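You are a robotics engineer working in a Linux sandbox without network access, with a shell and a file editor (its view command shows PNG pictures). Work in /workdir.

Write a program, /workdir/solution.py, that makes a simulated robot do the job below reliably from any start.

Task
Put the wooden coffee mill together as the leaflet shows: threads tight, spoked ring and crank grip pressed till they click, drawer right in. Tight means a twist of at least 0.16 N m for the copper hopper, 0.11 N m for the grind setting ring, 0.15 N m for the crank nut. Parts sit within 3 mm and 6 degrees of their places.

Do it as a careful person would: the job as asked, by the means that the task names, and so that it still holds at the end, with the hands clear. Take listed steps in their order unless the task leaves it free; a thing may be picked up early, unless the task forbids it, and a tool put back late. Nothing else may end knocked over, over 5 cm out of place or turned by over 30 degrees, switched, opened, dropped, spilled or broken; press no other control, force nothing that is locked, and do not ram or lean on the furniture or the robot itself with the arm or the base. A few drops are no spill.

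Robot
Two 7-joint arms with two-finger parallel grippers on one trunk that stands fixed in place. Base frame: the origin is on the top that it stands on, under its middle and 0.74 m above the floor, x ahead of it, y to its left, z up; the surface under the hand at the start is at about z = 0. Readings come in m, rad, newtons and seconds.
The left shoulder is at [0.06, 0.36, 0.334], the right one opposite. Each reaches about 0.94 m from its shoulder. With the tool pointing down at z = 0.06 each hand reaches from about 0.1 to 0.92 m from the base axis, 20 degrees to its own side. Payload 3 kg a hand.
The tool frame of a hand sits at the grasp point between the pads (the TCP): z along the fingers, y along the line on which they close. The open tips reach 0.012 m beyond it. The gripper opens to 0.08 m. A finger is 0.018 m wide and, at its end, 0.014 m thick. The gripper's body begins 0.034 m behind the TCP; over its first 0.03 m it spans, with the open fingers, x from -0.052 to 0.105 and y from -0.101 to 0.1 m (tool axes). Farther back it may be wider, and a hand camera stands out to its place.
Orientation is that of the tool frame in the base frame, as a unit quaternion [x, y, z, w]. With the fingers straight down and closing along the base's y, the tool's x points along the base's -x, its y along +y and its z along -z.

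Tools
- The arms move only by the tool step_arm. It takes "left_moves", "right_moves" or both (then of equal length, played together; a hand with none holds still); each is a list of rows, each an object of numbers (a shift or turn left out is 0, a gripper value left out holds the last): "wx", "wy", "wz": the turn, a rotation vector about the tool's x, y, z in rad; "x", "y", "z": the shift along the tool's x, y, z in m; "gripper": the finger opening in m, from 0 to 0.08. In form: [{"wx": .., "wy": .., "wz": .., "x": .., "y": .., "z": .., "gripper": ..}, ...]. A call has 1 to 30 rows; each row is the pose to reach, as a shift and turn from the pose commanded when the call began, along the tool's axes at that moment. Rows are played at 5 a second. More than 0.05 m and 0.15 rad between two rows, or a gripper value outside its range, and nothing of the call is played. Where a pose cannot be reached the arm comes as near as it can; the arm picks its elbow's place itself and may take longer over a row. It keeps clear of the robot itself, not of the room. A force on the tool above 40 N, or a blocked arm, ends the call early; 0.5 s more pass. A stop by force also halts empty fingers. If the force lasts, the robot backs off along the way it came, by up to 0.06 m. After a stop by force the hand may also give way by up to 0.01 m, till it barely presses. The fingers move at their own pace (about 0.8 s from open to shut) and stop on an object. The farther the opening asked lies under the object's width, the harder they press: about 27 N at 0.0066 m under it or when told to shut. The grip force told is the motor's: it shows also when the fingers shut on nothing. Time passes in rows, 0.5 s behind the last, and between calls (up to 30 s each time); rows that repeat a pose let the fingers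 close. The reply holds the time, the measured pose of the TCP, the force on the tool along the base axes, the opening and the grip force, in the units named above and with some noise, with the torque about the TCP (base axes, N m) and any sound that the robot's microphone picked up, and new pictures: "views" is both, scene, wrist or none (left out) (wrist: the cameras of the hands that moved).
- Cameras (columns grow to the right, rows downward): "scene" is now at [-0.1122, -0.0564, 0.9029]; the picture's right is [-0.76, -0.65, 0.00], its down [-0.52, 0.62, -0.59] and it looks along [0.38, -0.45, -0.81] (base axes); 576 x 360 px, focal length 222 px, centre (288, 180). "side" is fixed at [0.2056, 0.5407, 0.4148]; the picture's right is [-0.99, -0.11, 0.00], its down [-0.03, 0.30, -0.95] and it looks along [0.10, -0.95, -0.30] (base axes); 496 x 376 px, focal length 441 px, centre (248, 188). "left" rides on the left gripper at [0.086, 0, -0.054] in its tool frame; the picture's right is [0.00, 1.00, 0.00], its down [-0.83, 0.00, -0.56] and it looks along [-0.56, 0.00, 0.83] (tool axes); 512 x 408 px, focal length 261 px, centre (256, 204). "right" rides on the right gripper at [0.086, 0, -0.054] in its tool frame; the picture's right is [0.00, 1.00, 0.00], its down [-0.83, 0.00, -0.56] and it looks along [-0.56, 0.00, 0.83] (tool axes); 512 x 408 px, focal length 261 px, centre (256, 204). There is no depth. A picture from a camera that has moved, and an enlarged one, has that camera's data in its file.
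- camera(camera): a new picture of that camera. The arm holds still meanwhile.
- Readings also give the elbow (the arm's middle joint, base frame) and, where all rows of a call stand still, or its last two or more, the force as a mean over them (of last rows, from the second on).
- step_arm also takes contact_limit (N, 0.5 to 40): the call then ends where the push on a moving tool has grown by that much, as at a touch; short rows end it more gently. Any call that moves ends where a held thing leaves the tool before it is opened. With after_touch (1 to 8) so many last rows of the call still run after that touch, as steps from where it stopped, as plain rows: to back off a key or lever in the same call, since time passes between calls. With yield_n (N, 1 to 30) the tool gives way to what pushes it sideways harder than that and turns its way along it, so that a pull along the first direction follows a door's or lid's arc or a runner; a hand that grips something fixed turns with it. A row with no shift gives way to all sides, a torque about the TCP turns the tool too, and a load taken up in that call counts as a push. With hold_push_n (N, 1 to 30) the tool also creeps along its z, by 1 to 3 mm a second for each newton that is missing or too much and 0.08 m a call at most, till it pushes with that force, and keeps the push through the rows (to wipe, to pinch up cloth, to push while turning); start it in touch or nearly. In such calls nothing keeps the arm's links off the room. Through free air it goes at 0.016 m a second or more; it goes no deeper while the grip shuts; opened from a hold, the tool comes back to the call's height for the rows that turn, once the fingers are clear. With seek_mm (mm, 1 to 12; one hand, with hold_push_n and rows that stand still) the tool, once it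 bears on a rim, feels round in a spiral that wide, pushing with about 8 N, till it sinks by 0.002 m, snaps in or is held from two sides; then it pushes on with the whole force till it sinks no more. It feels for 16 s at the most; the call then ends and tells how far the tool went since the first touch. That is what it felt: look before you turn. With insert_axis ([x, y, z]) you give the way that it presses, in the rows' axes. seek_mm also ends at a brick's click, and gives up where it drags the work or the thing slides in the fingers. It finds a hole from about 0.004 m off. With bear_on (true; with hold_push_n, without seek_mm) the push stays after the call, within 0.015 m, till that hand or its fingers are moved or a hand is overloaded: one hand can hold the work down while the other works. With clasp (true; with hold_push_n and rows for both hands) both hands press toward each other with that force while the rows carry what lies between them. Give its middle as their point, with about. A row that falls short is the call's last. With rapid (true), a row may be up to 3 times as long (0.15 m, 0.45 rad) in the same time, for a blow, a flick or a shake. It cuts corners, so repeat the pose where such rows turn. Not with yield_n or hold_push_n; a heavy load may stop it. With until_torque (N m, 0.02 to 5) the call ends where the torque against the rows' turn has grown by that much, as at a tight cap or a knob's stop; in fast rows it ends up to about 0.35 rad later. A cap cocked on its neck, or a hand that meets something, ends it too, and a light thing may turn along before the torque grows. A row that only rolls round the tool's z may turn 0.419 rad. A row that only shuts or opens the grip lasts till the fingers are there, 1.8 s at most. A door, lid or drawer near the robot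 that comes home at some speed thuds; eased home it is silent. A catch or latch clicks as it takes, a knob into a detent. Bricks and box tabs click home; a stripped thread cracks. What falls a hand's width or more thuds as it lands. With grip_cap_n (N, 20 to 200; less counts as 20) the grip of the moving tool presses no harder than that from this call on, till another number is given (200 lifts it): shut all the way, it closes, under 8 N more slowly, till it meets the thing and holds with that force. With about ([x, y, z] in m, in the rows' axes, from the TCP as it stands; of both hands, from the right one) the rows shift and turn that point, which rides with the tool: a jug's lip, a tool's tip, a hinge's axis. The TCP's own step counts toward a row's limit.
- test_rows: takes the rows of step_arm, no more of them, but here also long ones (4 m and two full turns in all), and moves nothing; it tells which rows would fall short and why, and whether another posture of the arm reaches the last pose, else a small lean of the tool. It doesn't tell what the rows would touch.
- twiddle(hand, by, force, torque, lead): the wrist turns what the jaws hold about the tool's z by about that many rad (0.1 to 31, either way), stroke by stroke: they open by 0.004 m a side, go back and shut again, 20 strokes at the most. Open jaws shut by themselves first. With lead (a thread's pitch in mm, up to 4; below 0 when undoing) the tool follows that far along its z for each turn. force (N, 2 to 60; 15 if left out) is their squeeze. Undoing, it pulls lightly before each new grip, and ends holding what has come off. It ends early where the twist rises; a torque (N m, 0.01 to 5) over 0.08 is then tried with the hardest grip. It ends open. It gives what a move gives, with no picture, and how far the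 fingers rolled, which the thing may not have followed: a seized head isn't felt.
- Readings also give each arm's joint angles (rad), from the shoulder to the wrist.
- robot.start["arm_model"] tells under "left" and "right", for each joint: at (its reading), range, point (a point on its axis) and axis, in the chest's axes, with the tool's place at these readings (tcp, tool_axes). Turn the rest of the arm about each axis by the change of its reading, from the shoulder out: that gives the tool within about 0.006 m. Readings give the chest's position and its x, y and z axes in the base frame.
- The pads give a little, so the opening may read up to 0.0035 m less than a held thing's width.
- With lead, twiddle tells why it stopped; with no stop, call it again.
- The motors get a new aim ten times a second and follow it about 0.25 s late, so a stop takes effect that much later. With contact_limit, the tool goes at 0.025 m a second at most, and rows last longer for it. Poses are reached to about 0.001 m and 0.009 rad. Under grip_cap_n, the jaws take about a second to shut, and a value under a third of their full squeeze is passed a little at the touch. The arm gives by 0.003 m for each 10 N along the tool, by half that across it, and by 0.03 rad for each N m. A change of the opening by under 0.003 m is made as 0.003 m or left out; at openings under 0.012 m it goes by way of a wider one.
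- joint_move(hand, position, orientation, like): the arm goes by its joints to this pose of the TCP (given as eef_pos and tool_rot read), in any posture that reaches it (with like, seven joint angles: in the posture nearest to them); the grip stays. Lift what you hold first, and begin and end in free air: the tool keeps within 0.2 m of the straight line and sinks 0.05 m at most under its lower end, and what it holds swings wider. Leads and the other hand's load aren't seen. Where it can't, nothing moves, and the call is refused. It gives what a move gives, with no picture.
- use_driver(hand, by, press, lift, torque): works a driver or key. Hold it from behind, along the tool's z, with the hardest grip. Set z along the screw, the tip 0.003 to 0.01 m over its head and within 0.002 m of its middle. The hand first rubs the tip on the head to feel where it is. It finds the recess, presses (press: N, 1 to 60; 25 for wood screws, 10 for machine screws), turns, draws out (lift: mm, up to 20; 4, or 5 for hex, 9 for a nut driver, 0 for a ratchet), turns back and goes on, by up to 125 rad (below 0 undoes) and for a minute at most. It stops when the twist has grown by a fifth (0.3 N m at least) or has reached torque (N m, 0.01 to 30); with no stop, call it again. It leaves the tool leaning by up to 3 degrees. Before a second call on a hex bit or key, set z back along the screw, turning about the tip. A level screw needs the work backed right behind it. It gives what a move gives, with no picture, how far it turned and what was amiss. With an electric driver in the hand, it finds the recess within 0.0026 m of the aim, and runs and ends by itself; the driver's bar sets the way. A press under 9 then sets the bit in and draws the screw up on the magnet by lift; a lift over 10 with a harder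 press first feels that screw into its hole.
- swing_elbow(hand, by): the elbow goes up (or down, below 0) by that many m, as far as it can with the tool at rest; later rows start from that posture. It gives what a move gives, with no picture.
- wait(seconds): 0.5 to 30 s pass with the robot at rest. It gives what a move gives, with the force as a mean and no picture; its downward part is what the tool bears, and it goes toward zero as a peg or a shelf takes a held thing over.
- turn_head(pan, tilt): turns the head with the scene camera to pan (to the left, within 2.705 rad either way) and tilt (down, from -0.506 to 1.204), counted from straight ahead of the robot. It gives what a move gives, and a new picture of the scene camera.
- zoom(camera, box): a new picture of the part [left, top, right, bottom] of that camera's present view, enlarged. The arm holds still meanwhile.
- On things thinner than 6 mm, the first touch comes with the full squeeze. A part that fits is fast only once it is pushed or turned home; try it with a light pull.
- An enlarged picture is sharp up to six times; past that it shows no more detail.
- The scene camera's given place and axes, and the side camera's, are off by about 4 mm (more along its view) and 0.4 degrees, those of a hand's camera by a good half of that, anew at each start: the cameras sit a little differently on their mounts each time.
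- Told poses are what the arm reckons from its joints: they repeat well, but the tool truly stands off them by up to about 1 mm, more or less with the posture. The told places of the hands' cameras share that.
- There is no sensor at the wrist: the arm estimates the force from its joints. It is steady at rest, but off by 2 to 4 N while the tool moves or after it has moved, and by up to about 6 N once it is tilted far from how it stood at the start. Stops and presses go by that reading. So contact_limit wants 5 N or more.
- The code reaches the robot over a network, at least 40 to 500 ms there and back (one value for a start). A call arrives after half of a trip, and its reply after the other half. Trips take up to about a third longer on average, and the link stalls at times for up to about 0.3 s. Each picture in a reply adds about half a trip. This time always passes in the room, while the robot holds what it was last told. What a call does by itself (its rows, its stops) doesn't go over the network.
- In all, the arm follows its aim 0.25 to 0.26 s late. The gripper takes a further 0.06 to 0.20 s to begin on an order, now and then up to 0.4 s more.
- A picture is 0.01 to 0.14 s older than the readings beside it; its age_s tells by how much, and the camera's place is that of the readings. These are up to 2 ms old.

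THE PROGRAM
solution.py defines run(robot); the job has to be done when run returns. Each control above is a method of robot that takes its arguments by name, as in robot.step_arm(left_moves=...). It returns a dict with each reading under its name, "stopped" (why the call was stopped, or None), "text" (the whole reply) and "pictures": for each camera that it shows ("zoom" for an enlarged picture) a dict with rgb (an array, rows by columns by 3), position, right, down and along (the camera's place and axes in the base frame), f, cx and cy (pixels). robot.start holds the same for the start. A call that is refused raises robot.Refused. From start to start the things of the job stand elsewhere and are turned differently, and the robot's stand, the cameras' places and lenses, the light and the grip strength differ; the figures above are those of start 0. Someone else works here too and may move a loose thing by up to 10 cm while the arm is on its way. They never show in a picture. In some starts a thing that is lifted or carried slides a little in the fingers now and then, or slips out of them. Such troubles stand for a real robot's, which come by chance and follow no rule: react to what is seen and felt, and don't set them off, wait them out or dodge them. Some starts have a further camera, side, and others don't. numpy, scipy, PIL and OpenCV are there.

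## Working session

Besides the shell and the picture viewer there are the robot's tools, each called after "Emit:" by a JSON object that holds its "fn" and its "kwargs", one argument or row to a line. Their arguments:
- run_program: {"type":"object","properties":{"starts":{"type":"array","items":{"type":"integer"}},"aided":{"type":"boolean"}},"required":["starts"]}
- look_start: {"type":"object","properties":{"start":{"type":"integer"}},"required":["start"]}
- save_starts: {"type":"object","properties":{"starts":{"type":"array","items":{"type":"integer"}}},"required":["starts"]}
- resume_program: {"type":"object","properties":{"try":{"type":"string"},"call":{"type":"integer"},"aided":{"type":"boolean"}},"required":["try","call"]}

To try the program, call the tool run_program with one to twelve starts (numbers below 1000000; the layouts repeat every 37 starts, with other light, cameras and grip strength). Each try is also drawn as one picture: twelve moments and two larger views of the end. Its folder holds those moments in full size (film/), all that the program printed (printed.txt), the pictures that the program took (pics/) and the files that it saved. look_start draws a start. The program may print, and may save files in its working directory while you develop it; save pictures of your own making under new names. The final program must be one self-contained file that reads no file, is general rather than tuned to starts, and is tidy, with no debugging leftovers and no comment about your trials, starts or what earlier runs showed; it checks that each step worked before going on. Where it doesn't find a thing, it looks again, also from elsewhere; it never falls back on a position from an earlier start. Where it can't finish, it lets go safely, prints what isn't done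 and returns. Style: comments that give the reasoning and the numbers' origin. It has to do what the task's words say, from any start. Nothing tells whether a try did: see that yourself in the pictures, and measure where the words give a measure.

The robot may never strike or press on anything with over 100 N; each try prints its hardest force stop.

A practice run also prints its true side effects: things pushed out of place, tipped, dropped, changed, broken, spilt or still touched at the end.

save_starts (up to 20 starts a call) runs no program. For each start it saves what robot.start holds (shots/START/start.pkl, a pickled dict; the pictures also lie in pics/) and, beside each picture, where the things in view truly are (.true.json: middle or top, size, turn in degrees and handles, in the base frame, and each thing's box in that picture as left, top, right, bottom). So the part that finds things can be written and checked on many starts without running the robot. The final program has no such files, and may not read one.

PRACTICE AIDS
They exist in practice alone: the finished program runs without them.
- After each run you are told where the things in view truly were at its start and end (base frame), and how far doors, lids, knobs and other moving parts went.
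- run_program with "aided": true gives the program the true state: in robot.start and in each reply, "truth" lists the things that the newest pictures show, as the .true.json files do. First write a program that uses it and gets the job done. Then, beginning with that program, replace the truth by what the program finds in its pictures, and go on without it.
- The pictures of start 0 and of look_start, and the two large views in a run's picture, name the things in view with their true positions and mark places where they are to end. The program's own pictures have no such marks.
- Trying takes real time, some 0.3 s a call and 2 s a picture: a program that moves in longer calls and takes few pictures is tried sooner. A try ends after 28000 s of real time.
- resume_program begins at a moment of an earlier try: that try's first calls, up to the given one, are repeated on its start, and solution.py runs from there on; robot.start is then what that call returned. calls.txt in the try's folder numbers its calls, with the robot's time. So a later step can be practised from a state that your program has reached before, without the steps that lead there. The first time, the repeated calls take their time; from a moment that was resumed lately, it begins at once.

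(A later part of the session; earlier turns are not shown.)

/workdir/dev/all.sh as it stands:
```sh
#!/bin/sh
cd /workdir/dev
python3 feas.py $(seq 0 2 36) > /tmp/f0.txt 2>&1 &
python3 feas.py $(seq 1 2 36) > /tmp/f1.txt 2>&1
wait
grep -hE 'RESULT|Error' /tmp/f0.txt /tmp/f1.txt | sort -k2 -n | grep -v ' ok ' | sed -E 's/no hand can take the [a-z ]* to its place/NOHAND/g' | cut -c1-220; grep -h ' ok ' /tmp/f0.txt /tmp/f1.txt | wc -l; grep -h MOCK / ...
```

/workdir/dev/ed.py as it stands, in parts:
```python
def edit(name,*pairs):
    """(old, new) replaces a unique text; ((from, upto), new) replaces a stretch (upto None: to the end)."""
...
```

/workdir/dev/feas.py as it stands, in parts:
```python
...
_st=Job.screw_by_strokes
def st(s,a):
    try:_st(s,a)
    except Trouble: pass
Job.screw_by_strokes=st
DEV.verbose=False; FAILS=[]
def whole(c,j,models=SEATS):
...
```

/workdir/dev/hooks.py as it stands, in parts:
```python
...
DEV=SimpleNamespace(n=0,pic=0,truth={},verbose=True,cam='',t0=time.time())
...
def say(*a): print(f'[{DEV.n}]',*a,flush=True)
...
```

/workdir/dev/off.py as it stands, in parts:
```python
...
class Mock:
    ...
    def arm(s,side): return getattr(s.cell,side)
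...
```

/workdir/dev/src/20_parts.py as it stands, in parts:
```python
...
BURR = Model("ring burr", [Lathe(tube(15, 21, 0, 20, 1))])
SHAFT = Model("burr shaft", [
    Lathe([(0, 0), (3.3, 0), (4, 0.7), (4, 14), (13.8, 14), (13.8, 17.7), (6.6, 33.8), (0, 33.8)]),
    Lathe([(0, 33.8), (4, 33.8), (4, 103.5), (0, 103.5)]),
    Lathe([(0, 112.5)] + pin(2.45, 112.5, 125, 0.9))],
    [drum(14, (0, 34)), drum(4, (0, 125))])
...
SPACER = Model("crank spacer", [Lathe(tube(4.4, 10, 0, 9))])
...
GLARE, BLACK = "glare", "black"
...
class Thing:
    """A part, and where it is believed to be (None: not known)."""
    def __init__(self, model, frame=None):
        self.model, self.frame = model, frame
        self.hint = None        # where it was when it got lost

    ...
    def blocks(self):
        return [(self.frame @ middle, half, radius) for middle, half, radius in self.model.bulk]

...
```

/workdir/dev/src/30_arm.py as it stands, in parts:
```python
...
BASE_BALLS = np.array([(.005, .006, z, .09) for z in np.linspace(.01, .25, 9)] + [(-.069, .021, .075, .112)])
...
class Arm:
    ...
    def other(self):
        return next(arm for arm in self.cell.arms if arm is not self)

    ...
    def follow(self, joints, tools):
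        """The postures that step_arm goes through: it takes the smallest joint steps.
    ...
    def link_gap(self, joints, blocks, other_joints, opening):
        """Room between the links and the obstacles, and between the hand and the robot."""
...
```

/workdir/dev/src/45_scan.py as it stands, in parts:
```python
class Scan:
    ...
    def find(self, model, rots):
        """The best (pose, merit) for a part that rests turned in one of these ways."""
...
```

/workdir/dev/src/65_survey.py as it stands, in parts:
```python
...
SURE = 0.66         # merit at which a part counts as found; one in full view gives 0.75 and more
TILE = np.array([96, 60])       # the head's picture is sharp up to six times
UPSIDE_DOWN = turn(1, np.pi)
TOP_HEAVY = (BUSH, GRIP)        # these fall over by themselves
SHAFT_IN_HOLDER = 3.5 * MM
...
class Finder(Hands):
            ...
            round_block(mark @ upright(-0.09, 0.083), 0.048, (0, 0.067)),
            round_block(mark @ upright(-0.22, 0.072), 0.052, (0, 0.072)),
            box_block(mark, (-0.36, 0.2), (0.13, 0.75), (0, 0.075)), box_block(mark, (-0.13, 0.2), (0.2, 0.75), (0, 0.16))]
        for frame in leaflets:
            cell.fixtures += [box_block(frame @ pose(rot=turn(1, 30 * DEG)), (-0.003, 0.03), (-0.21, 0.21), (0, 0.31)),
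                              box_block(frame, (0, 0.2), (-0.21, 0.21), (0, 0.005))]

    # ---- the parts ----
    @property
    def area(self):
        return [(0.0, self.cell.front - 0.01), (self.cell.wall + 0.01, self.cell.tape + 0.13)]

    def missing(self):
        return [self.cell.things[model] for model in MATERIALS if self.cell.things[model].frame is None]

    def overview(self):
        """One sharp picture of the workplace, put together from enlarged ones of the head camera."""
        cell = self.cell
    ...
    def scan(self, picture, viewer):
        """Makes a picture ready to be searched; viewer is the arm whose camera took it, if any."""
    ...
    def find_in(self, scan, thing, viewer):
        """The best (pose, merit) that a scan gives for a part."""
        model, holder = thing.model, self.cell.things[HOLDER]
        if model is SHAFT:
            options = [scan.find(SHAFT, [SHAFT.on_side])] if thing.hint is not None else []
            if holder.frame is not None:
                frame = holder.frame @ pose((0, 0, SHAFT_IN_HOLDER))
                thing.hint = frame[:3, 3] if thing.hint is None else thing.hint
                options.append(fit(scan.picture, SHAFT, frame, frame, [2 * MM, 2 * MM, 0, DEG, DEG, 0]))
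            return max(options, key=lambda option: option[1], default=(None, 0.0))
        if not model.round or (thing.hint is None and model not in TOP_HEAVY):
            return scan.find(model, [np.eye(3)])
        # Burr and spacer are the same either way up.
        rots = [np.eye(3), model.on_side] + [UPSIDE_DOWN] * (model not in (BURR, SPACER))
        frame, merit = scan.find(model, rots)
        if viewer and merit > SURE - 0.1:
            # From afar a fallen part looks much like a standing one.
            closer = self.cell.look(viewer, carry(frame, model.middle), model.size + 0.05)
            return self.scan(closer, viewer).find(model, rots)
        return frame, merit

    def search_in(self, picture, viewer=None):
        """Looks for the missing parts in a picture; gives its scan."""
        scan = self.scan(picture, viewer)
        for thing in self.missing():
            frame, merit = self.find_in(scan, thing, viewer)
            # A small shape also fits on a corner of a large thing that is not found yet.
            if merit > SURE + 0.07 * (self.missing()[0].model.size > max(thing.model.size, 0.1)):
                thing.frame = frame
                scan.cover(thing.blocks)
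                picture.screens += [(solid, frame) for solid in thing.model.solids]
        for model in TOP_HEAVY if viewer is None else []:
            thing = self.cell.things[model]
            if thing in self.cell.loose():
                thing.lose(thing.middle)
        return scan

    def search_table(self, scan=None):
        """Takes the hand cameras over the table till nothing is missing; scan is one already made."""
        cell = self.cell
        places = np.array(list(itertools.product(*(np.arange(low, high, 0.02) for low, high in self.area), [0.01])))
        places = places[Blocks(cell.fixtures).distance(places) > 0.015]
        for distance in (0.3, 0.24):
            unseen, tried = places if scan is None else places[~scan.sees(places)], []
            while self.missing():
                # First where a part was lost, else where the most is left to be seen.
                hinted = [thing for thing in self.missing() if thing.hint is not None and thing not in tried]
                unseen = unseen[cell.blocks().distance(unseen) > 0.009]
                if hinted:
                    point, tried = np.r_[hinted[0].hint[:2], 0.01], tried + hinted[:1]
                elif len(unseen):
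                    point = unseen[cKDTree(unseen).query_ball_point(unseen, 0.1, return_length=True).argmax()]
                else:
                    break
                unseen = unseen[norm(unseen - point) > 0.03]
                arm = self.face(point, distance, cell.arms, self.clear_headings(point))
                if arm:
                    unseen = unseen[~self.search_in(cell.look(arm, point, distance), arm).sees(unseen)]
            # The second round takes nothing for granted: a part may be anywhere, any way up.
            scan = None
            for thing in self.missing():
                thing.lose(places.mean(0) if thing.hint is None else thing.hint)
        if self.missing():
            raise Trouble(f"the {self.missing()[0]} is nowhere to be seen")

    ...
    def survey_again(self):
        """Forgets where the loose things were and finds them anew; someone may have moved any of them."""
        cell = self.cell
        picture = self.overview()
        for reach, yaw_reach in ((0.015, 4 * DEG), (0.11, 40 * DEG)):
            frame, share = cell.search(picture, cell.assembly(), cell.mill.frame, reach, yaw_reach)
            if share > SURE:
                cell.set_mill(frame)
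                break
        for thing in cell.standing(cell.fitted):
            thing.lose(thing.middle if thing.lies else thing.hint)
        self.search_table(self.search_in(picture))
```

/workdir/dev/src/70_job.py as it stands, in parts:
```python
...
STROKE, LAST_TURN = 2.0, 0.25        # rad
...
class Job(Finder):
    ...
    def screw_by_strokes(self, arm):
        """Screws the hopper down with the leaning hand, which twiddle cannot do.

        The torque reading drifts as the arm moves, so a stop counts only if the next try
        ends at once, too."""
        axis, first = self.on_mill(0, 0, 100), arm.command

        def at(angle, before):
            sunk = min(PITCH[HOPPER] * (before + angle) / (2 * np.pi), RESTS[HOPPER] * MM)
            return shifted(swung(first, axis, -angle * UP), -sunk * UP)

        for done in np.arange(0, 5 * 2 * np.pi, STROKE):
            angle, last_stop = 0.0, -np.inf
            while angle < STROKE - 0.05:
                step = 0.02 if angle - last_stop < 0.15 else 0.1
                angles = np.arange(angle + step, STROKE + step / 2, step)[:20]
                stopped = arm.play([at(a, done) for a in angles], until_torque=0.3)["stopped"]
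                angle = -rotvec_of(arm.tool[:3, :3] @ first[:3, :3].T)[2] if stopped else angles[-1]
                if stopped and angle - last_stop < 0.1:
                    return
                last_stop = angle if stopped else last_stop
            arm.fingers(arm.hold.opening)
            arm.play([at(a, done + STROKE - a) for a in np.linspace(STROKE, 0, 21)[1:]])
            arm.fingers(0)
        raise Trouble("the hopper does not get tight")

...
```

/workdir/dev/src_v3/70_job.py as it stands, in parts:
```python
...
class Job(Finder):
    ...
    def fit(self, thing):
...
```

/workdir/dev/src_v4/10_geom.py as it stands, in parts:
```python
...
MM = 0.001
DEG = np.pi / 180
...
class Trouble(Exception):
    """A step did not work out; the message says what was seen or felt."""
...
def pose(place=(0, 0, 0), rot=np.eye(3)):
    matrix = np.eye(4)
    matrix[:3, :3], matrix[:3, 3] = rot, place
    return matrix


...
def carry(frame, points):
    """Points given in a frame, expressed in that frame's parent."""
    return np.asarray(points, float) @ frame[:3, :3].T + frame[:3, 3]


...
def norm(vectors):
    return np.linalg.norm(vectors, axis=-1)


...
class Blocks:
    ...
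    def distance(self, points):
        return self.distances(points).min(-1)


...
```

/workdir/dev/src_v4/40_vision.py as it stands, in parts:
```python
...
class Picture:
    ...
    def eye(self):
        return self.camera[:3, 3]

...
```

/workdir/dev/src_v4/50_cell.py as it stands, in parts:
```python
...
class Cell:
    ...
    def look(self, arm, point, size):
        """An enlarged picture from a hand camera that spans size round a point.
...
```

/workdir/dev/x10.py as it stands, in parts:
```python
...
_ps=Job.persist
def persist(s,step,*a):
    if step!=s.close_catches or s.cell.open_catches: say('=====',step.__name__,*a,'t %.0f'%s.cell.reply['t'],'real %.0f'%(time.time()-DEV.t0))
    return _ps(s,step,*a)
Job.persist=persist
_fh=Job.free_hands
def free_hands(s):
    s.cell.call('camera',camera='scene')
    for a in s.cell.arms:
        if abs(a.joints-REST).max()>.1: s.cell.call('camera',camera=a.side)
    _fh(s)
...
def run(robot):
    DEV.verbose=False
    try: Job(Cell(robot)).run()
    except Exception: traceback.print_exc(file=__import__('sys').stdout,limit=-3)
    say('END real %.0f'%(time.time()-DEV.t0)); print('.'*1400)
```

```bash
cd /workdir; python3 - <<'E'
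import sys; sys.path.insert(0,'dev'); from ed import edit
edit('70_job.py',
('''            angle, last_stop = 0.0, -np.inf
''','''            # The controller lets the elbow creep from stroke to stroke.
            way, good = arm.follow(arm.joints, [at(a, done) for a in np.linspace(0, STROKE, 41)])
            if not good[0] or arm.link_gap(way, self.cell.blocks(), arm.other.joints, arm.width).min() < 5 * MM:
                raise Trouble("the arm has no room for another stroke")
            angle, last_stop = 0.0, -np.inf
'''))
# search: remember where a part was, apart from whether it may have fallen
edit('20_parts.py',
(('        self.hint = None  ','    @property\n    def middle'),'''        self.hint = None        # where to look first when it is lost
        self.upset = False      # whether it may have fallen over

    def lose(self, place, upset=True):
        self.frame, self.hint, self.upset = None, place, upset

'''))
edit('65_survey.py',
(('        if model is SHAFT:\n            options','    def search_in'),'''        if model is SHAFT:
            options = [scan.find(SHAFT, [SHAFT.on_side])] if thing.upset else []
            if holder.frame is not None:
                frame = holder.frame @ pose((0, 0, SHAFT_IN_HOLDER))
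                thing.hint = frame[:3, 3] if thing.hint is None else thing.hint
                options.append(fit(scan.picture, SHAFT, frame, frame, [2 * MM, 2 * MM, 0, DEG, DEG, 0]))
            return max(options, key=lambda option: option[1], default=(None, 0.0))
        rots = [np.eye(3)]
        if model.round and (thing.upset or model in TOP_HEAVY):
            # Burr and spacer are the same either way up.
            rots += [model.on_side] + [UPSIDE_DOWN] * (model not in (BURR, SPACER))
        frame, merit = scan.find(model, rots)
        if viewer and model.round and merit > MAYBE and (len(rots) > 1 or merit < SURE):
            # From afar a fallen part looks much like a standing one.
            closer = self.cell.look(viewer, carry(frame, model.middle), model.size + 0.05)
            return self.scan(closer, viewer).find(model, rots)
        return frame, merit

'''),
('''                picture.screens += [(solid, frame) for solid in thing.model.solids]
''','''                picture.screens += [(solid, frame) for solid in thing.model.solids]
            elif merit > MAYBE:
                thing.hint = carry(frame, thing.model.middle)
'''),
('''TILE = np''','''MAYBE = 0.45        # and at which its place is worth a closer look
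TILE = np'''),
('''                hinted = [thing for thing in self.missing() if thing.hint is not None and thing not in tried]
                unseen = unseen[cell.blocks().distance(unseen) > 0.009]
                if hinted:
                    point, tried = np.r_[hinted[0].hint[:2], 0.01], tried + hinted[:1]
''','''                hints = [np.r_[thing.hint[:2], 0.01] for thing in self.missing() if thing.hint is not None]
                hints = [hint for hint in hints if all(norm(hint - point) > 0.04 for point in tried)]
                unseen = unseen[cell.blocks().distance(unseen) > 0.009]
                if hints:
                    point = hints[0]
'''),
('''                unseen = unseen[norm(unseen - point) > 0.03]
''','''                unseen, tried = unseen[norm(unseen - point) > 0.03], tried + [point]
'''),
('First where a part was lost, else','First where a part was lost or glimpsed, else'),
('''                thing.lose(places.mean(0) if thing.hint is None else thing.hint)
''','''                thing.upset = True
'''),
('''            thing.lose(thing.middle if thing.lies else thing.hint)
''','''            thing.lose(thing.middle, thing.lies or thing.upset)
'''))
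s=open('dev/feas.py').read()
s=s.replace('''    try:_st(s,a)
    except Trouble: pass''','''    n=DEV.n
    try:_st(s,a)
    except Trouble as e:
        if 'room' in str(e): say('!!! MOCK strokes',(DEV.n-n)//4)''')
open('dev/feas.py','w').write(s)
s=open('dev/x10.py').read()
s=s.replace("'.'*1400","'.'*2400").replace('''    return _ps(s,step,*a)
''','''    return _ps(s,step,*a)
_c2=Cell.call
def call2(s,name,**k):
    if time.time()-DEV.t0>LIMIT: raise RuntimeError('dev time limit')
    return _c2(s,name,**k)
Cell.call=call2; LIMIT=3600
''')
open('dev/x10.py','w').write(s)
E
cd dev; timeout 500 python3 feas.py 18 | grep -E 'RESULT|MOCK' & timeout 500 python3 feas.py 20 13 | grep -E 'RESULT|MOCK'; wait; cd ..; dev/build.sh dev/x10.py
```

```text
[138] !!! MOCK bad line left False gap 0.015 [ 0.44 -0.22  0.11] screw_on st screw_by_strokes
[140] !!! MOCK strokes 12
RESULT 18 ok 50s 306 calls
RESULT 20 ok 66s 378 calls
RESULT 13 ok 71s 353 calls
```

Emit:
{"fn": "run_program", "kwargs": {
  "starts": [8,22,5,20,0,7,13,26,30,16,19,31],
  "aided": true
}}

```text
start 8: the simulator could not run this start; take another

start 22: the program ran to its end; ended at 1428 s after 497 calls; force stops 0; side effects: none; picture: runs/042_start22/film.png
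truly, at the start (base frame, m): wooden coffee mill middle [0.433, -0.108, 0.04], turned -176.0 degrees; grounds drawer middle [0.23, -0.233, 0.022], turned 46.0 degrees; ring burr middle [0.344, -0.285, 0.01], turned -87.0 degrees; burr shaft middle [0.463, -0.285, 0.066], turned -101.0 degrees; bronze bush middle [0.274, -0.132, 0.012], turned 144.0 degrees; crank spacer middle [0.333, 0.063, 0.004], turned -87.0 degrees; mill crank middle [0.184, -0.043, 0.012], turned -148.0 degrees; copper hopper middle [0.402, 0.025, 0.028], turned 168.0 degrees; spoked bearing ring middle [0.429, 0.132, 0.01], turned 95.0 degrees; grind setting ring middle [0.276, -0.054, 0.01], turned -159.0 degrees; crank nut middle [0.259, 0.142, 0.009], turned 57.0 degrees; crank grip middle [0.243, 0.023, 0.014], turned -124.0 degrees; leaflet middle [0.624, -0.12, 0.133], turned -90.0 degrees; shaft holder middle [0.457, -0.32, 0.014], turned -101.0 degrees; mesh filter middle [0.44, 0.25, 0.032], turned -90.0 degrees
truly, at the end (base frame, m): wooden coffee mill middle [0.434, -0.109, 0.04], turned 179.0 degrees; grounds drawer middle [0.434, -0.088, 0.032], turned 179.0 degrees; ring burr middle [0.433, -0.109, 0.08], turned -168.0 degrees; burr shaft middle [0.433, -0.108, 0.121], turned -7.0 degrees; bronze bush middle [0.433, -0.108, 0.136], turned -61.0 degrees; crank spacer middle [0.433, -0.108, 0.156], turned -149.0 degrees; mill crank middle [0.396, -0.108, 0.172], turned 179.0 degrees; copper hopper middle [0.434, -0.109, 0.097], turned -23.0 degrees; spoked bearing ring middle [0.433, -0.108, 0.13], turned 90.0 degrees; grind setting ring middle [0.433, -0.108, 0.142], turned -3.0 degrees; crank nut middle [0.432, -0.108, 0.181], turned 97.0 degrees; crank grip middle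 [0.36, -0.108, 0.189], turned -13.0 degrees
09.19  159.92] yaw 178.9 tilt 1.8 share 0.82 
The coffee mill is put together.
[487] END real 2718
................................................................................................................................................................................................................................................................................................................................................................................................................................................................................................................................................................................................................................................................................................................................................................................................................................................................................................................................................................................................................................................................................................................................................................................................................................................................................................................................................................................................................................................................................................................................................................................................................................................................................................................................................................................................................................................................................................................................................................................................................................................................................................................................................................................................................................................................................................................................................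................................................................................................................................................

start 5: the simulator could not run this start; take another

start 20: the program ran to its end; ended at 1735 s after 625 calls; force stops 0; side effects: none; picture: runs/042_start20/film.png
truly, at the start (base frame, m): wooden coffee mill middle [0.403, -0.216, 0.04], turned -5.0 degrees; grounds drawer middle [0.229, -0.491, 0.022], turned -15.0 degrees; ring burr middle [0.079, -0.143, 0.01], turned 104.0 degrees; burr shaft middle [0.368, -0.364, 0.066], turned -98.0 degrees; bronze bush middle [0.479, -0.479, 0.012], turned 177.0 degrees; crank spacer middle [0.412, -0.052, 0.004], turned 179.0 degrees; mill crank middle [0.234, -0.08, 0.012], turned -26.0 degrees; copper hopper middle [0.24, -0.201, 0.028], turned -40.0 degrees; spoked bearing ring middle [0.484, 0.051, 0.01], turned 128.0 degrees; grind setting ring middle [0.354, -0.087, 0.01], turned -109.0 degrees; crank nut middle [0.408, 0.02, 0.009], turned -129.0 degrees; crank grip middle [0.248, -0.012, 0.014], turned -81.0 degrees; shaft holder middle [0.363, -0.399, 0.014], turned -98.0 degrees; mesh filter middle [0.44, 0.15, 0.032], turned -90.0 degrees; leaflet middle [0.624, -0.22, 0.133], turned -90.0 degrees; teal dripper middle [0.31, 0.139, 0.033], turned -90.0 degrees
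truly, at the end (base frame, m): wooden coffee mill middle [0.405, -0.214, 0.04], turned -76.0 degrees; grounds drawer middle [0.385, -0.219, 0.032], turned -76.0 degrees; ring burr middle [0.406, -0.214, 0.08], turned -32.0 degrees; burr shaft middle [0.405, -0.214, 0.121], turned -1.0 degrees; bronze bush middle [0.405, -0.214, 0.136], turned 79.0 degrees; crank spacer middle [0.405, -0.214, 0.156], turned 35.0 degrees; mill crank middle [0.4, -0.178, 0.172], turned 98.0 degrees; copper hopper middle [0.405, -0.214, 0.097], turned -21.0 degrees; spoked bearing ring middle [0.405, -0.214, 0.13], turned 72.0 degrees; grind setting ring middle [0.405, -0.214, 0.142], turned -165.0 degrees; crank nut middle [0.405, -0.214, 0.181], turned -94.0 degrees; crank grip middle [0.248, -0.012, 0.014], turned -81.0 degrees
 up: the hand met something on its way to the crank grip. Not done: crank grip
[610] END real 3003
...................................................................................................................................................................................................................................................................................................................................................................................................................................................................................................................................................................................................................................................................................................................................................................................................................................................................................................................................................................................................................................................................................................................................................................................................................................................................................................................................................................................................................................................................................................................................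.............................................................................................................................................................................................................................................................................................................................................................................................................................................................................................................................................................................................................................................................................................................................................................................................................................................................................................................................................................

start 0: the program ran to its end; ended at 1886 s after 611 calls; force stops 0; side effects: none; picture: runs/042_start0/film.png
truly, at the start (base frame, m): wooden coffee mill middle [0.427, -0.314, 0.04], turned -98.0 degrees; grounds drawer middle [0.175, -0.478, 0.022], turned -62.0 degrees; ring burr middle [0.532, -0.629, 0.01], turned -7.0 degrees; burr shaft middle [0.438, -0.449, 0.066], turned -88.0 degrees; bronze bush middle [0.4, -0.494, 0.009], turned 92.0 degrees; crank spacer middle [0.272, -0.29, 0.004], turned -151.0 degrees; mill crank middle [0.198, -0.234, 0.012], turned -168.0 degrees; copper hopper middle [0.269, -0.365, 0.028], turned -86.0 degrees; spoked bearing ring middle [0.42, -0.132, 0.01], turned -140.0 degrees; grind setting ring middle [0.342, -0.205, 0.01], turned -88.0 degrees; crank nut middle [0.584, -0.047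, 0.009], turned 166.0 degrees; crank grip middle [0.217, -0.172, 0.014], turned -129.0 degrees; shaft holder middle [0.44, -0.484, 0.014], turned -88.0 degrees; leaflet middle [0.614, -0.315, 0.133], turned -90.0 degrees; mesh filter middle [0.44, 0.05, 0.032], turned -90.0 degrees; teal dripper middle [0.31, 0.039, 0.033], turned -90.0 degrees
truly, at the end (base frame, m): wooden coffee mill middle [0.427, -0.314, 0.04], turned -101.0 degrees; grounds drawer middle [0.407, -0.31, 0.032], turned -101.0 degrees; ring burr middle [0.428, -0.314, 0.08], turned 12.0 degrees; burr shaft middle [0.428, -0.315, 0.121], turned -108.0 degrees; crank spacer middle [0.427, -0.314, 0.156], turned 92.0 degrees; mill crank middle [0.42, -0.35, 0.172], turned -101.0 degrees; copper hopper middle [0.427, -0.314, 0.097], turned -59.0 degrees; spoked bearing ring middle [0.427, -0.314, 0.13], turned 101.0 degrees; grind setting ring middle [0.427, -0.314, 0.142], turned 154.0 degrees; crank nut middle [0.427, -0.315, 0.18], turned -39.0 degrees; crank grip middle [0.413, -0.386, 0.189], turned 4.0 degrees
4.73  160.19] yaw -101.4 tilt 0.5 share 0.89 
The coffee mill is put together.
[605] END real 3182
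................................................................................................................................................................................................................................................................................................................................................................................................................................................................................................................................................................................................................................................................................................................................................................................................................................................................................................................................................................................................................................................................................................................................................................................................................................................................................................................................................................................................................................................................................................................................................................................................................................................................................................................................................................................................................................................................................................................................................................................................................................................................................................................................................................................................................................................................................................................................................................................................................................................................................................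

start 7: the program ran to its end; ended at 2030 s after 749 calls; force stops 0; side effects: none; picture: runs/042_start7/film.png
truly, at the start (base frame, m): wooden coffee mill middle [0.377, -0.12, 0.04], turned -100.0 degrees; grounds drawer middle [0.252, -0.293, 0.022], turned -40.0 degrees; ring burr middle [0.115, -0.228, 0.01], turned -132.0 degrees; burr shaft middle [0.431, -0.287, 0.066], turned -90.0 degrees; bronze bush middle [0.374, -0.417, 0.012], turned 106.0 degrees; crank spacer middle [0.172, -0.133, 0.004], turned -176.0 degrees; mill crank middle [0.244, -0.157, 0.012], turned -71.0 degrees; copper hopper middle [0.413, 0.015, 0.028], turned -45.0 degrees; spoked bearing ring middle [0.466, 0.127, 0.01], turned -81.0 degrees; grind setting ring middle [0.254, -0.007, 0.01], turned 98.0 degrees; crank nut middle [0.269, 0.101, 0.009], turned -17.0 degrees; crank grip middle [0.108, -0.019, 0.014], turned 137.0 degrees; shaft holder middle [0.431, -0.322, 0.014], turned -90.0 degrees; leaflet middle [0.624, -0.12, 0.133], turned -90.0 degrees
truly, at the end (base frame, m): wooden coffee mill middle [0.376, -0.12, 0.04], turned -104.0 degrees; grounds drawer middle [0.355, -0.116, 0.032], turned -104.0 degrees; ring burr middle [0.376, -0.12, 0.08], turned -114.0 degrees; burr shaft middle [0.376, -0.12, 0.121], turned 158.0 degrees; bronze bush middle [0.375, -0.12, 0.137], turned 3.0 degrees; crank spacer middle [0.375, -0.12, 0.157], turned 99.0 degrees; mill crank middle [0.367, -0.156, 0.172], turned -104.0 degrees; copper hopper middle [0.376, -0.12, 0.097], turned -1.0 degrees; spoked bearing ring middle [0.375, -0.12, 0.13], turned -125.0 degrees; grind setting ring middle [0.375, -0.12, 0.142], turned -6.0 degrees; crank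 nut middle [0.376, -0.121, 0.181], turned 67.0 degrees; crank grip middle [0.359, -0.191, 0.189], turned 43.0 degrees
0.5   160.36] yaw -103.2 tilt 1.3 share 0.92 
The coffee mill is put together.
[743] END real 3480
......................................................................................................................................................................................................................................................................................................................................................................................................................................................................................................................................................................................................................................................................................................................................................................................................................................................................................................................................................................................................................................................................................................................................................................................................................................................................................................................................................................................................................................................................................................................................................................................................................................................................................................................................................................................................................................................................................................................................................................................................................................................................................................................................................................................................................................................................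..........................................................................................................................................................................................................................

start 13: the program ran to its end; ended at 2084 s after 676 calls; force stops 0; side effects: none; picture: runs/042_start13/film.png
truly, at the start (base frame, m): wooden coffee mill middle [0.427, -0.416, 0.04], turned -87.0 degrees; grounds drawer middle [0.096, -0.571, 0.022], turned 110.0 degrees; ring burr middle [0.226, -0.571, 0.01], turned 165.0 degrees; burr shaft middle [0.461, -0.542, 0.066], turned -118.0 degrees; bronze bush middle [0.207, -0.479, 0.012], turned 120.0 degrees; crank spacer middle [0.299, -0.505, 0.004], turned -154.0 degrees; mill crank middle [0.305, -0.301, 0.012], turned 69.0 degrees; copper hopper middle [0.216, -0.325, 0.028], turned 118.0 degrees; spoked bearing ring middle [0.41, -0.169, 0.01], turned -174.0 degrees; grind setting ring middle [0.409, -0.295, 0.01], turned -147.0 degrees; crank nut middle [0.13, -0.445, 0.009], turned 68.0 degrees; crank grip middle [0.214, -0.174, 0.014], turned 85.0 degrees; mesh filter middle [0.44, -0.05, 0.032], turned -90.0 degrees; walnut post middle [0.475, 0.13, 0.074], turned -90.0 degrees; leaflet middle [0.624, 0.135, 0.133], turned -90.0 degrees; teal dripper middle [0.31, -0.061, 0.033], turned -90.0 degrees
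truly, at the end (base frame, m): wooden coffee mill middle [0.43, -0.417, 0.04], turned -60.0 degrees; grounds drawer middle [0.412, -0.429, 0.032], turned -60.0 degrees; ring burr middle [0.431, -0.418, 0.08], turned 45.0 degrees; burr shaft middle [0.43, -0.418, 0.121], turned -69.0 degrees; bronze bush middle [0.43, -0.418, 0.136], turned -173.0 degrees; crank spacer middle [0.43, -0.418, 0.156], turned 106.0 degrees; mill crank middle [0.449, -0.449, 0.172], turned -60.0 degrees; copper hopper middle [0.43, -0.417, 0.097], turned 26.0 degrees; spoked bearing ring middle [0.43, -0.418, 0.13], turned 16.0 degrees; grind setting ring middle [0.43, -0.418, 0.142], turned 125.0 degrees; crank nut middle [0.43, -0.418, 0.18], turned -105.0 degrees; crank grip middle [0.467, -0.48, 0.189], turned -53.0 degrees
17.75  161.07] yaw -60.2 tilt 0.2 share 0.91 
The coffee mill is put together.
[667] END real 3599
........................................................................................................................................................................................................................................................................................................................................................................................................................................................................................................................................................................................................................................................................................................................................................................................................................................................................................................................................................................................................................................................................................................................................................................................................................................................................................................................................................................................................................................................................................................................................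........................................................................................................................................................................................................................................................................................................................................................................................................................................................................................................................................................................................................................................................................................................................................................................................................................................................................................................................................................

start 26: the simulator could not run this start; take another

start 30: the program ran to its end; ended at 2006 s after 712 calls; force stops 7, the hardest at 44 N; side effects: none; picture: runs/042_start30/film.png
truly, at the start (base frame, m): wooden coffee mill middle [0.416, -0.101, 0.04], turned 1.0 degrees; grounds drawer middle [0.209, -0.3, 0.022], turned -157.0 degrees; ring burr middle [0.18, -0.146, 0.01], turned 148.0 degrees; burr shaft middle [0.397, -0.24, 0.066], turned -65.0 degrees; bronze bush middle [0.358, -0.384, 0.012], turned -15.0 degrees; crank spacer middle [0.5, 0.108, 0.004], turned -16.0 degrees; mill crank middle [0.149, 0.071, 0.012], turned 104.0 degrees; copper hopper middle [0.276, -0.115, 0.028], turned -169.0 degrees; spoked bearing ring middle [0.377, 0.099, 0.01], turned -124.0 degrees; grind setting ring middle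 [0.466, 0.039, 0.01], turned -67.0 degrees; crank grip middle [0.3, 0.071, 0.014], turned 79.0 degrees; shaft holder middle [0.412, -0.271, 0.014], turned -65.0 degrees; leaflet middle [0.612, -0.132, 0.133], turned -88.0 degrees; leaflet middle [0.624, 0.435, 0.133], turned -90.0 degrees; mesh filter middle [0.44, 0.25, 0.032], turned -90.0 degrees; walnut post middle [0.475, 0.43, 0.074], turned -90.0 degrees
truly, at the end (base frame, m): wooden coffee mill middle [0.417, -0.097, 0.04], turned -70.0 degrees; grounds drawer middle [0.398, -0.105, 0.032], turned -70.0 degrees; ring burr middle [0.418, -0.098, 0.08], turned 158.0 degrees; burr shaft middle [0.417, -0.097, 0.121], turned 179.0 degrees; bronze bush middle [0.417, -0.097, 0.136], turned 15.0 degrees; crank spacer middle [0.417, -0.097, 0.156], turned 49.0 degrees; mill crank middle [0.413, -0.061, 0.172], turned 97.0 degrees; copper hopper middle [0.417, -0.097, 0.097], turned 112.0 degrees; spoked bearing ring middle [0.418, -0.097, 0.13], turned -36.0 degrees; grind setting ring middle [0.418, -0.097, 0.142], turned -157.0 degrees; crank nut middle [0.418, -0.096, 0.181], turned 123.0 degrees; crank grip middle [0.3, 0.071, 0.014], turned 79.0 degrees
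asured one
Giving up: a catch has sprung open. Not done: crank nut, crank grip
[692] END real 3289
.............................................................................................................................................................................................................................................................................................................................................................................................................................................................................................................................................................................................................................................................................................................................................................................................................................................................................................................................................................................................................................................................................................................................................................................................................................................................................................................................................................................................................................................................................................................................................................................................................................................................................................................................................................................................................................................................................................................................................................................................................................................................................................................................................................................................................................................................................................................................................................................................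...................................................................................................

start 16: the program did not end by itself; ended at 75 s after 36 calls; force stops 0; side effects: none; picture: runs/042_start16/film.png
truly, at the start (base frame, m): wooden coffee mill middle [0.436, -0.118, 0.04], turned -93.0 degrees; grounds drawer middle [0.295, -0.351, 0.022], turned 116.0 degrees; ring burr middle [0.261, -0.201, 0.01], turned -17.0 degrees; burr shaft middle [0.474, -0.247, 0.066], turned -107.0 degrees; bronze bush middle [0.497, -0.314, 0.009], turned -107.0 degrees; crank spacer middle [0.492, 0.077, 0.004], turned -108.0 degrees; mill crank middle [0.193, -0.102, 0.012], turned 96.0 degrees; copper hopper middle [0.459, 0.007, 0.028], turned -159.0 degrees; spoked bearing ring middle [0.363, 0.007, 0.01], turned 101.0 degrees; grind setting ring middle [0.261, -0.129, 0.01], turned 65.0 degrees; crank nut middle [0.344, -0.235, 0.009], turned -125.0 degrees; crank grip middle [0.279, 0.164, 0.014], turned 73.0 degrees; leaflet middle [0.624, -0.12, 0.133], turned -90.0 degrees; shaft holder middle [0.464, -0.281, 0.014], turned -107.0 degrees; mesh filter middle [0.44, 0.25, 0.032], turned -90.0 degrees; teal dripper middle [0.31, 0.239, 0.033], turned -90.0 degrees
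truly, at the end (base frame, m): wooden coffee mill middle [0.436, -0.118, 0.04], turned -93.0 degrees; grounds drawer middle [0.295, -0.351, 0.022], turned 116.0 degrees; ring burr middle [0.261, -0.201, 0.01], turned -17.0 degrees; burr shaft middle [0.474, -0.247, 0.066], turned -107.0 degrees; bronze bush middle [0.497, -0.314, 0.009], turned -107.0 degrees; crank spacer middle [0.492, 0.077, 0.004], turned -108.0 degrees; mill crank middle [0.193, -0.102, 0.012], turned 96.0 degrees; copper hopper middle [0.459, 0.007, 0.028], turned -159.0 degrees; spoked bearing ring middle [0.363, 0.007, 0.01], turned 101.0 degrees; grind setting ring middle [0.261, -0.129, 0.01], turned 65.0 degrees; crank nut middle [0.344, -0.235, 0.009], turned -125.0 degrees; crank grip middle [0.279, 0.164, 0.014], turned 73.0 degrees; shaft holder middle [0.464, -0.281, 0.014], turned -107.0 degrees; leaflet middle [0.624, -0.12, 0.133], turned -90.0 degrees
[0] ===== survey t 0 real 0
[5]   fit001 leaflet at [ 526.44 -119.33    0.  ] yaw -0.1 tilt 0.0 share 0.92 
[5]   fit002 leaflet at [530.23 437.56   0.  ] yaw 1.9 tilt 0.0 share 0.80 
[17] scan fit003 None body 0.87 holde 0.89 drawe 0.85 shaft 0.87 hoppe 0.86 ring 0.84 crank 0.82 burr 0.79 ring 0.87 grip 0.75 t84 nut 0.87 bush 0.60 t79 space 0.77 | missing ['crank grip', 'bronze bush'] 706s
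[21] calibrated left [0.3  1.69 2.06] [-0.12 -0.54 -2.5 ] share 0.95
[25] calibrated right [-2.74  0.88  1.14] [-0.65 -2.27 -2.46] share 0.99
[29]   fit004 mill at [ 436.26 -118.23   -0.7 ] yaw 87.2 tilt 0.0 share 0.90 ERR [ 0.3 -0.2] along 0.3 side r
[33] scan fit005 right grip 0.78 t84 bush 0.00 | missing ['bronze bush'] 20s

start 19: the simulator could not run this start; take another

start 31: the program ran to its end; ended at 1656 s after 614 calls; force stops 0; side effects: none; picture: runs/042_start31/film.png
truly, at the start (base frame, m): wooden coffee mill middle [0.407, -0.128, 0.04], turned -90.0 degrees; grounds drawer middle [0.292, -0.42, 0.022], turned 70.0 degrees; ring burr middle [0.214, -0.242, 0.01], turned -20.0 degrees; burr shaft middle [0.437, -0.262, 0.066], turned -88.0 degrees; bronze bush middle [0.472, -0.403, 0.012], turned -57.0 degrees; crank spacer middle [0.307, -0.226, 0.004], turned 61.0 degrees; mill crank middle [0.289, -0.108, 0.012], turned -95.0 degrees; copper hopper middle [0.184, 0.058, 0.028], turned 89.0 degrees; spoked bearing ring middle [0.403, 0.05, 0.01], turned 101.0 degrees; grind setting ring middle [0.354, -0.024, 0.01], turned -101.0 degrees; crank nut middle [0.228, -0.036, 0.009], turned -26.0 degrees; crank grip middle [0.404, 0.161, 0.014], turned 20.0 degrees; leaflet middle [0.606, -0.121, 0.133], turned -87.0 degrees; shaft holder middle [0.438, -0.297, 0.014], turned -88.0 degrees; mesh filter middle [0.44, 0.25, 0.032], turned -90.0 degrees
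truly, at the end (base frame, m): wooden coffee mill middle [0.407, -0.128, 0.04], turned -91.0 degrees; grounds drawer middle [0.386, -0.128, 0.032], turned -91.0 degrees; ring burr middle [0.407, -0.128, 0.08], turned 52.0 degrees; burr shaft middle [0.407, -0.128, 0.121], turned 170.0 degrees; bronze bush middle [0.407, -0.128, 0.136], turned -105.0 degrees; crank spacer middle [0.407, -0.128, 0.156], turned -31.0 degrees; mill crank middle [0.407, -0.164, 0.173], turned -92.0 degrees; copper hopper middle [0.407, -0.128, 0.097], turned 65.0 degrees; spoked bearing ring middle [0.407, -0.128, 0.13], turned 56.0 degrees; grind setting ring middle [0.407, -0.128, 0.142], turned 149.0 degrees; crank nut middle [0.408, -0.128, 0.18], turned 77.0 degrees; crank grip middle [0.406, -0.2, 0.19], turned 95.0 degrees
28.04  160.75] yaw -91.2 tilt 1.2 share 0.91 
The coffee mill is put together.
[595] END real 2879
.....................................................................................................................................................................................................................................................................................................................................................................................................................................................................................................................................................................................................................................................................................................................................................................................................................................................................................................................................................................................................................................................................................................................................................................................................................................................................................................................................................................................................................................................................................................................................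...........................................................................................................................................................................................................................................................................................................................................................................................................................................................................................................................................................................................................................................................................................................................................................................................................................................................................................................................................................
```

```bash
cd /workdir; cat dev/s.sh; wc -l dev/src/*.py; cat dev/x10.py
```

```text
#!/bin/sh
# short summary of a try: s.sh RUN_startN
f=/workdir/runs/$1/printed.txt
grep -v '^\.\.\.\.' $f | grep -E "${2:-Trouble|Giving|Traceback|Error|=====|GAP|scan fit|heard|together|END|force on|blocked}" | sed -E 's/ +/ /g; s/\{[^}]*\}//; s/ T \[[^]]*\]//' | cut -c1-${3:-170}
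   154 dev/src/10_geom.py
   124 dev/src/15_solids.py
   161 dev/src/20_parts.py
   398 dev/src/30_arm.py
   192 dev/src/40_vision.py
   113 dev/src/45_scan.py
   148 dev/src/50_cell.py
   228 dev/src/55_planning.py
   218 dev/src/60_handling.py
   250 dev/src/65_survey.py
   550 dev/src/70_job.py
  2536 total
# unaided whole job with logging
def brief(t): return '%s %s y%.0f t%.0f'%(t.model.name.split()[-1][:6],(t.middle[:2]*1e3).round(0),yaw_of(t.frame)/DEG,tilt_of(t.frame)/DEG)
def quiet(f):
    def g(*a,**k):
        q=getattr(DEV,'quiet',0); DEV.quiet=1; DEV.shares=[]
        try: return f(*a,**k)
        finally: DEV.quiet=q
    return g
_fi=quiet(Finder.find_in)
def find_in(s,scan,thing,viewer):
    f,m=_fi(s,scan,thing,viewer); DEV.found.append('%s %.2f'%(thing.model.name.split()[-1][:5],m)+(' t%.0f'%(tilt_of(f)/DEG) if f is not None and tilt_of(f)>.3 else '')); DEV.items+=[(thing.model,f)]*bool(f is not None and m>.5); return f,m
Finder.find_in=find_in
_si=Finder.search_in
def search_in(s,P,viewer=None):
    DEV.found=[]; DEV.items=[]; t=time.time(); sc=_si(s,P,viewer); overlay(P,DEV.items,'scan')
    say('scan fit%03d'%DEV.pic,viewer and viewer.side,' '.join(DEV.found),'| missing',[str(t) for t in s.missing()],'%.0fs'%(time.time()-t)); return sc
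Finder.search_in=search_in
_sv=Finder.survey
def survey(s):
    _sv(s); say('SURVEY tape %.3f head error'%s.cell.tape,s.cell.head_error*1e3,'; '.join(brief(t) for t in s.cell.standing()))
Finder.survey=survey
_sq=Job.see_square
def see_square(s):
    P,f=_sq(s); overlay(P,[(SQUARE,f)],'square'); say('square %.1f'%(wrap(yaw_of(f),np.pi/2)/DEG),'pic',DEV.pic)
Job.see_square=see_square
_sg=Job.see_guide
def see_guide(s,a):
    d=_sg(s,a); d.any() and say('  guide',d*1e3); return d
Job.see_guide=see_guide
_gap=Job.see_gap
def see_gap(s,t,*a):
    g=_gap(s,t,*a); say('GAP',t,'%.1f'%(g*1e3)); return g
Job.see_gap=see_gap
_lo=Job.lower_on
def lower_on(s,t):
    a=_lo(s,t); say('  landed',t,s.foot(a)*1e3); return a
Job.lower_on=lower_on
_ps=Job.persist
def persist(s,step,*a):
    if step!=s.close_catches or s.cell.open_catches: say('=====',step.__name__,*a,'t %.0f'%s.cell.reply['t'],'real %.0f'%(time.time()-DEV.t0))
    return _ps(s,step,*a)
_c2=Cell.call
def call2(s,name,**k):
    if time.time()-DEV.t0>LIMIT: raise RuntimeError('dev time limit')
    return _c2(s,name,**k)
Cell.call=call2; LIMIT=3600
Job.persist=persist
_fh=Job.free_hands
def free_hands(s):
    s.cell.call('camera',camera='scene')
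    for a in s.cell.arms:
        if abs(a.joints-REST).max()>.1: s.cell.call('camera',camera=a.side)
    _fh(s)
Job.free_hands=free_hands
def run(robot):
    DEV.verbose=False
    try: Job(Cell(robot)).run()
    except Exception: traceback.print_exc(file=__import__('sys').stdout,limit=-3)
    say('END real %.0f'%(time.time()-DEV.t0)); print('.'*2400)
```

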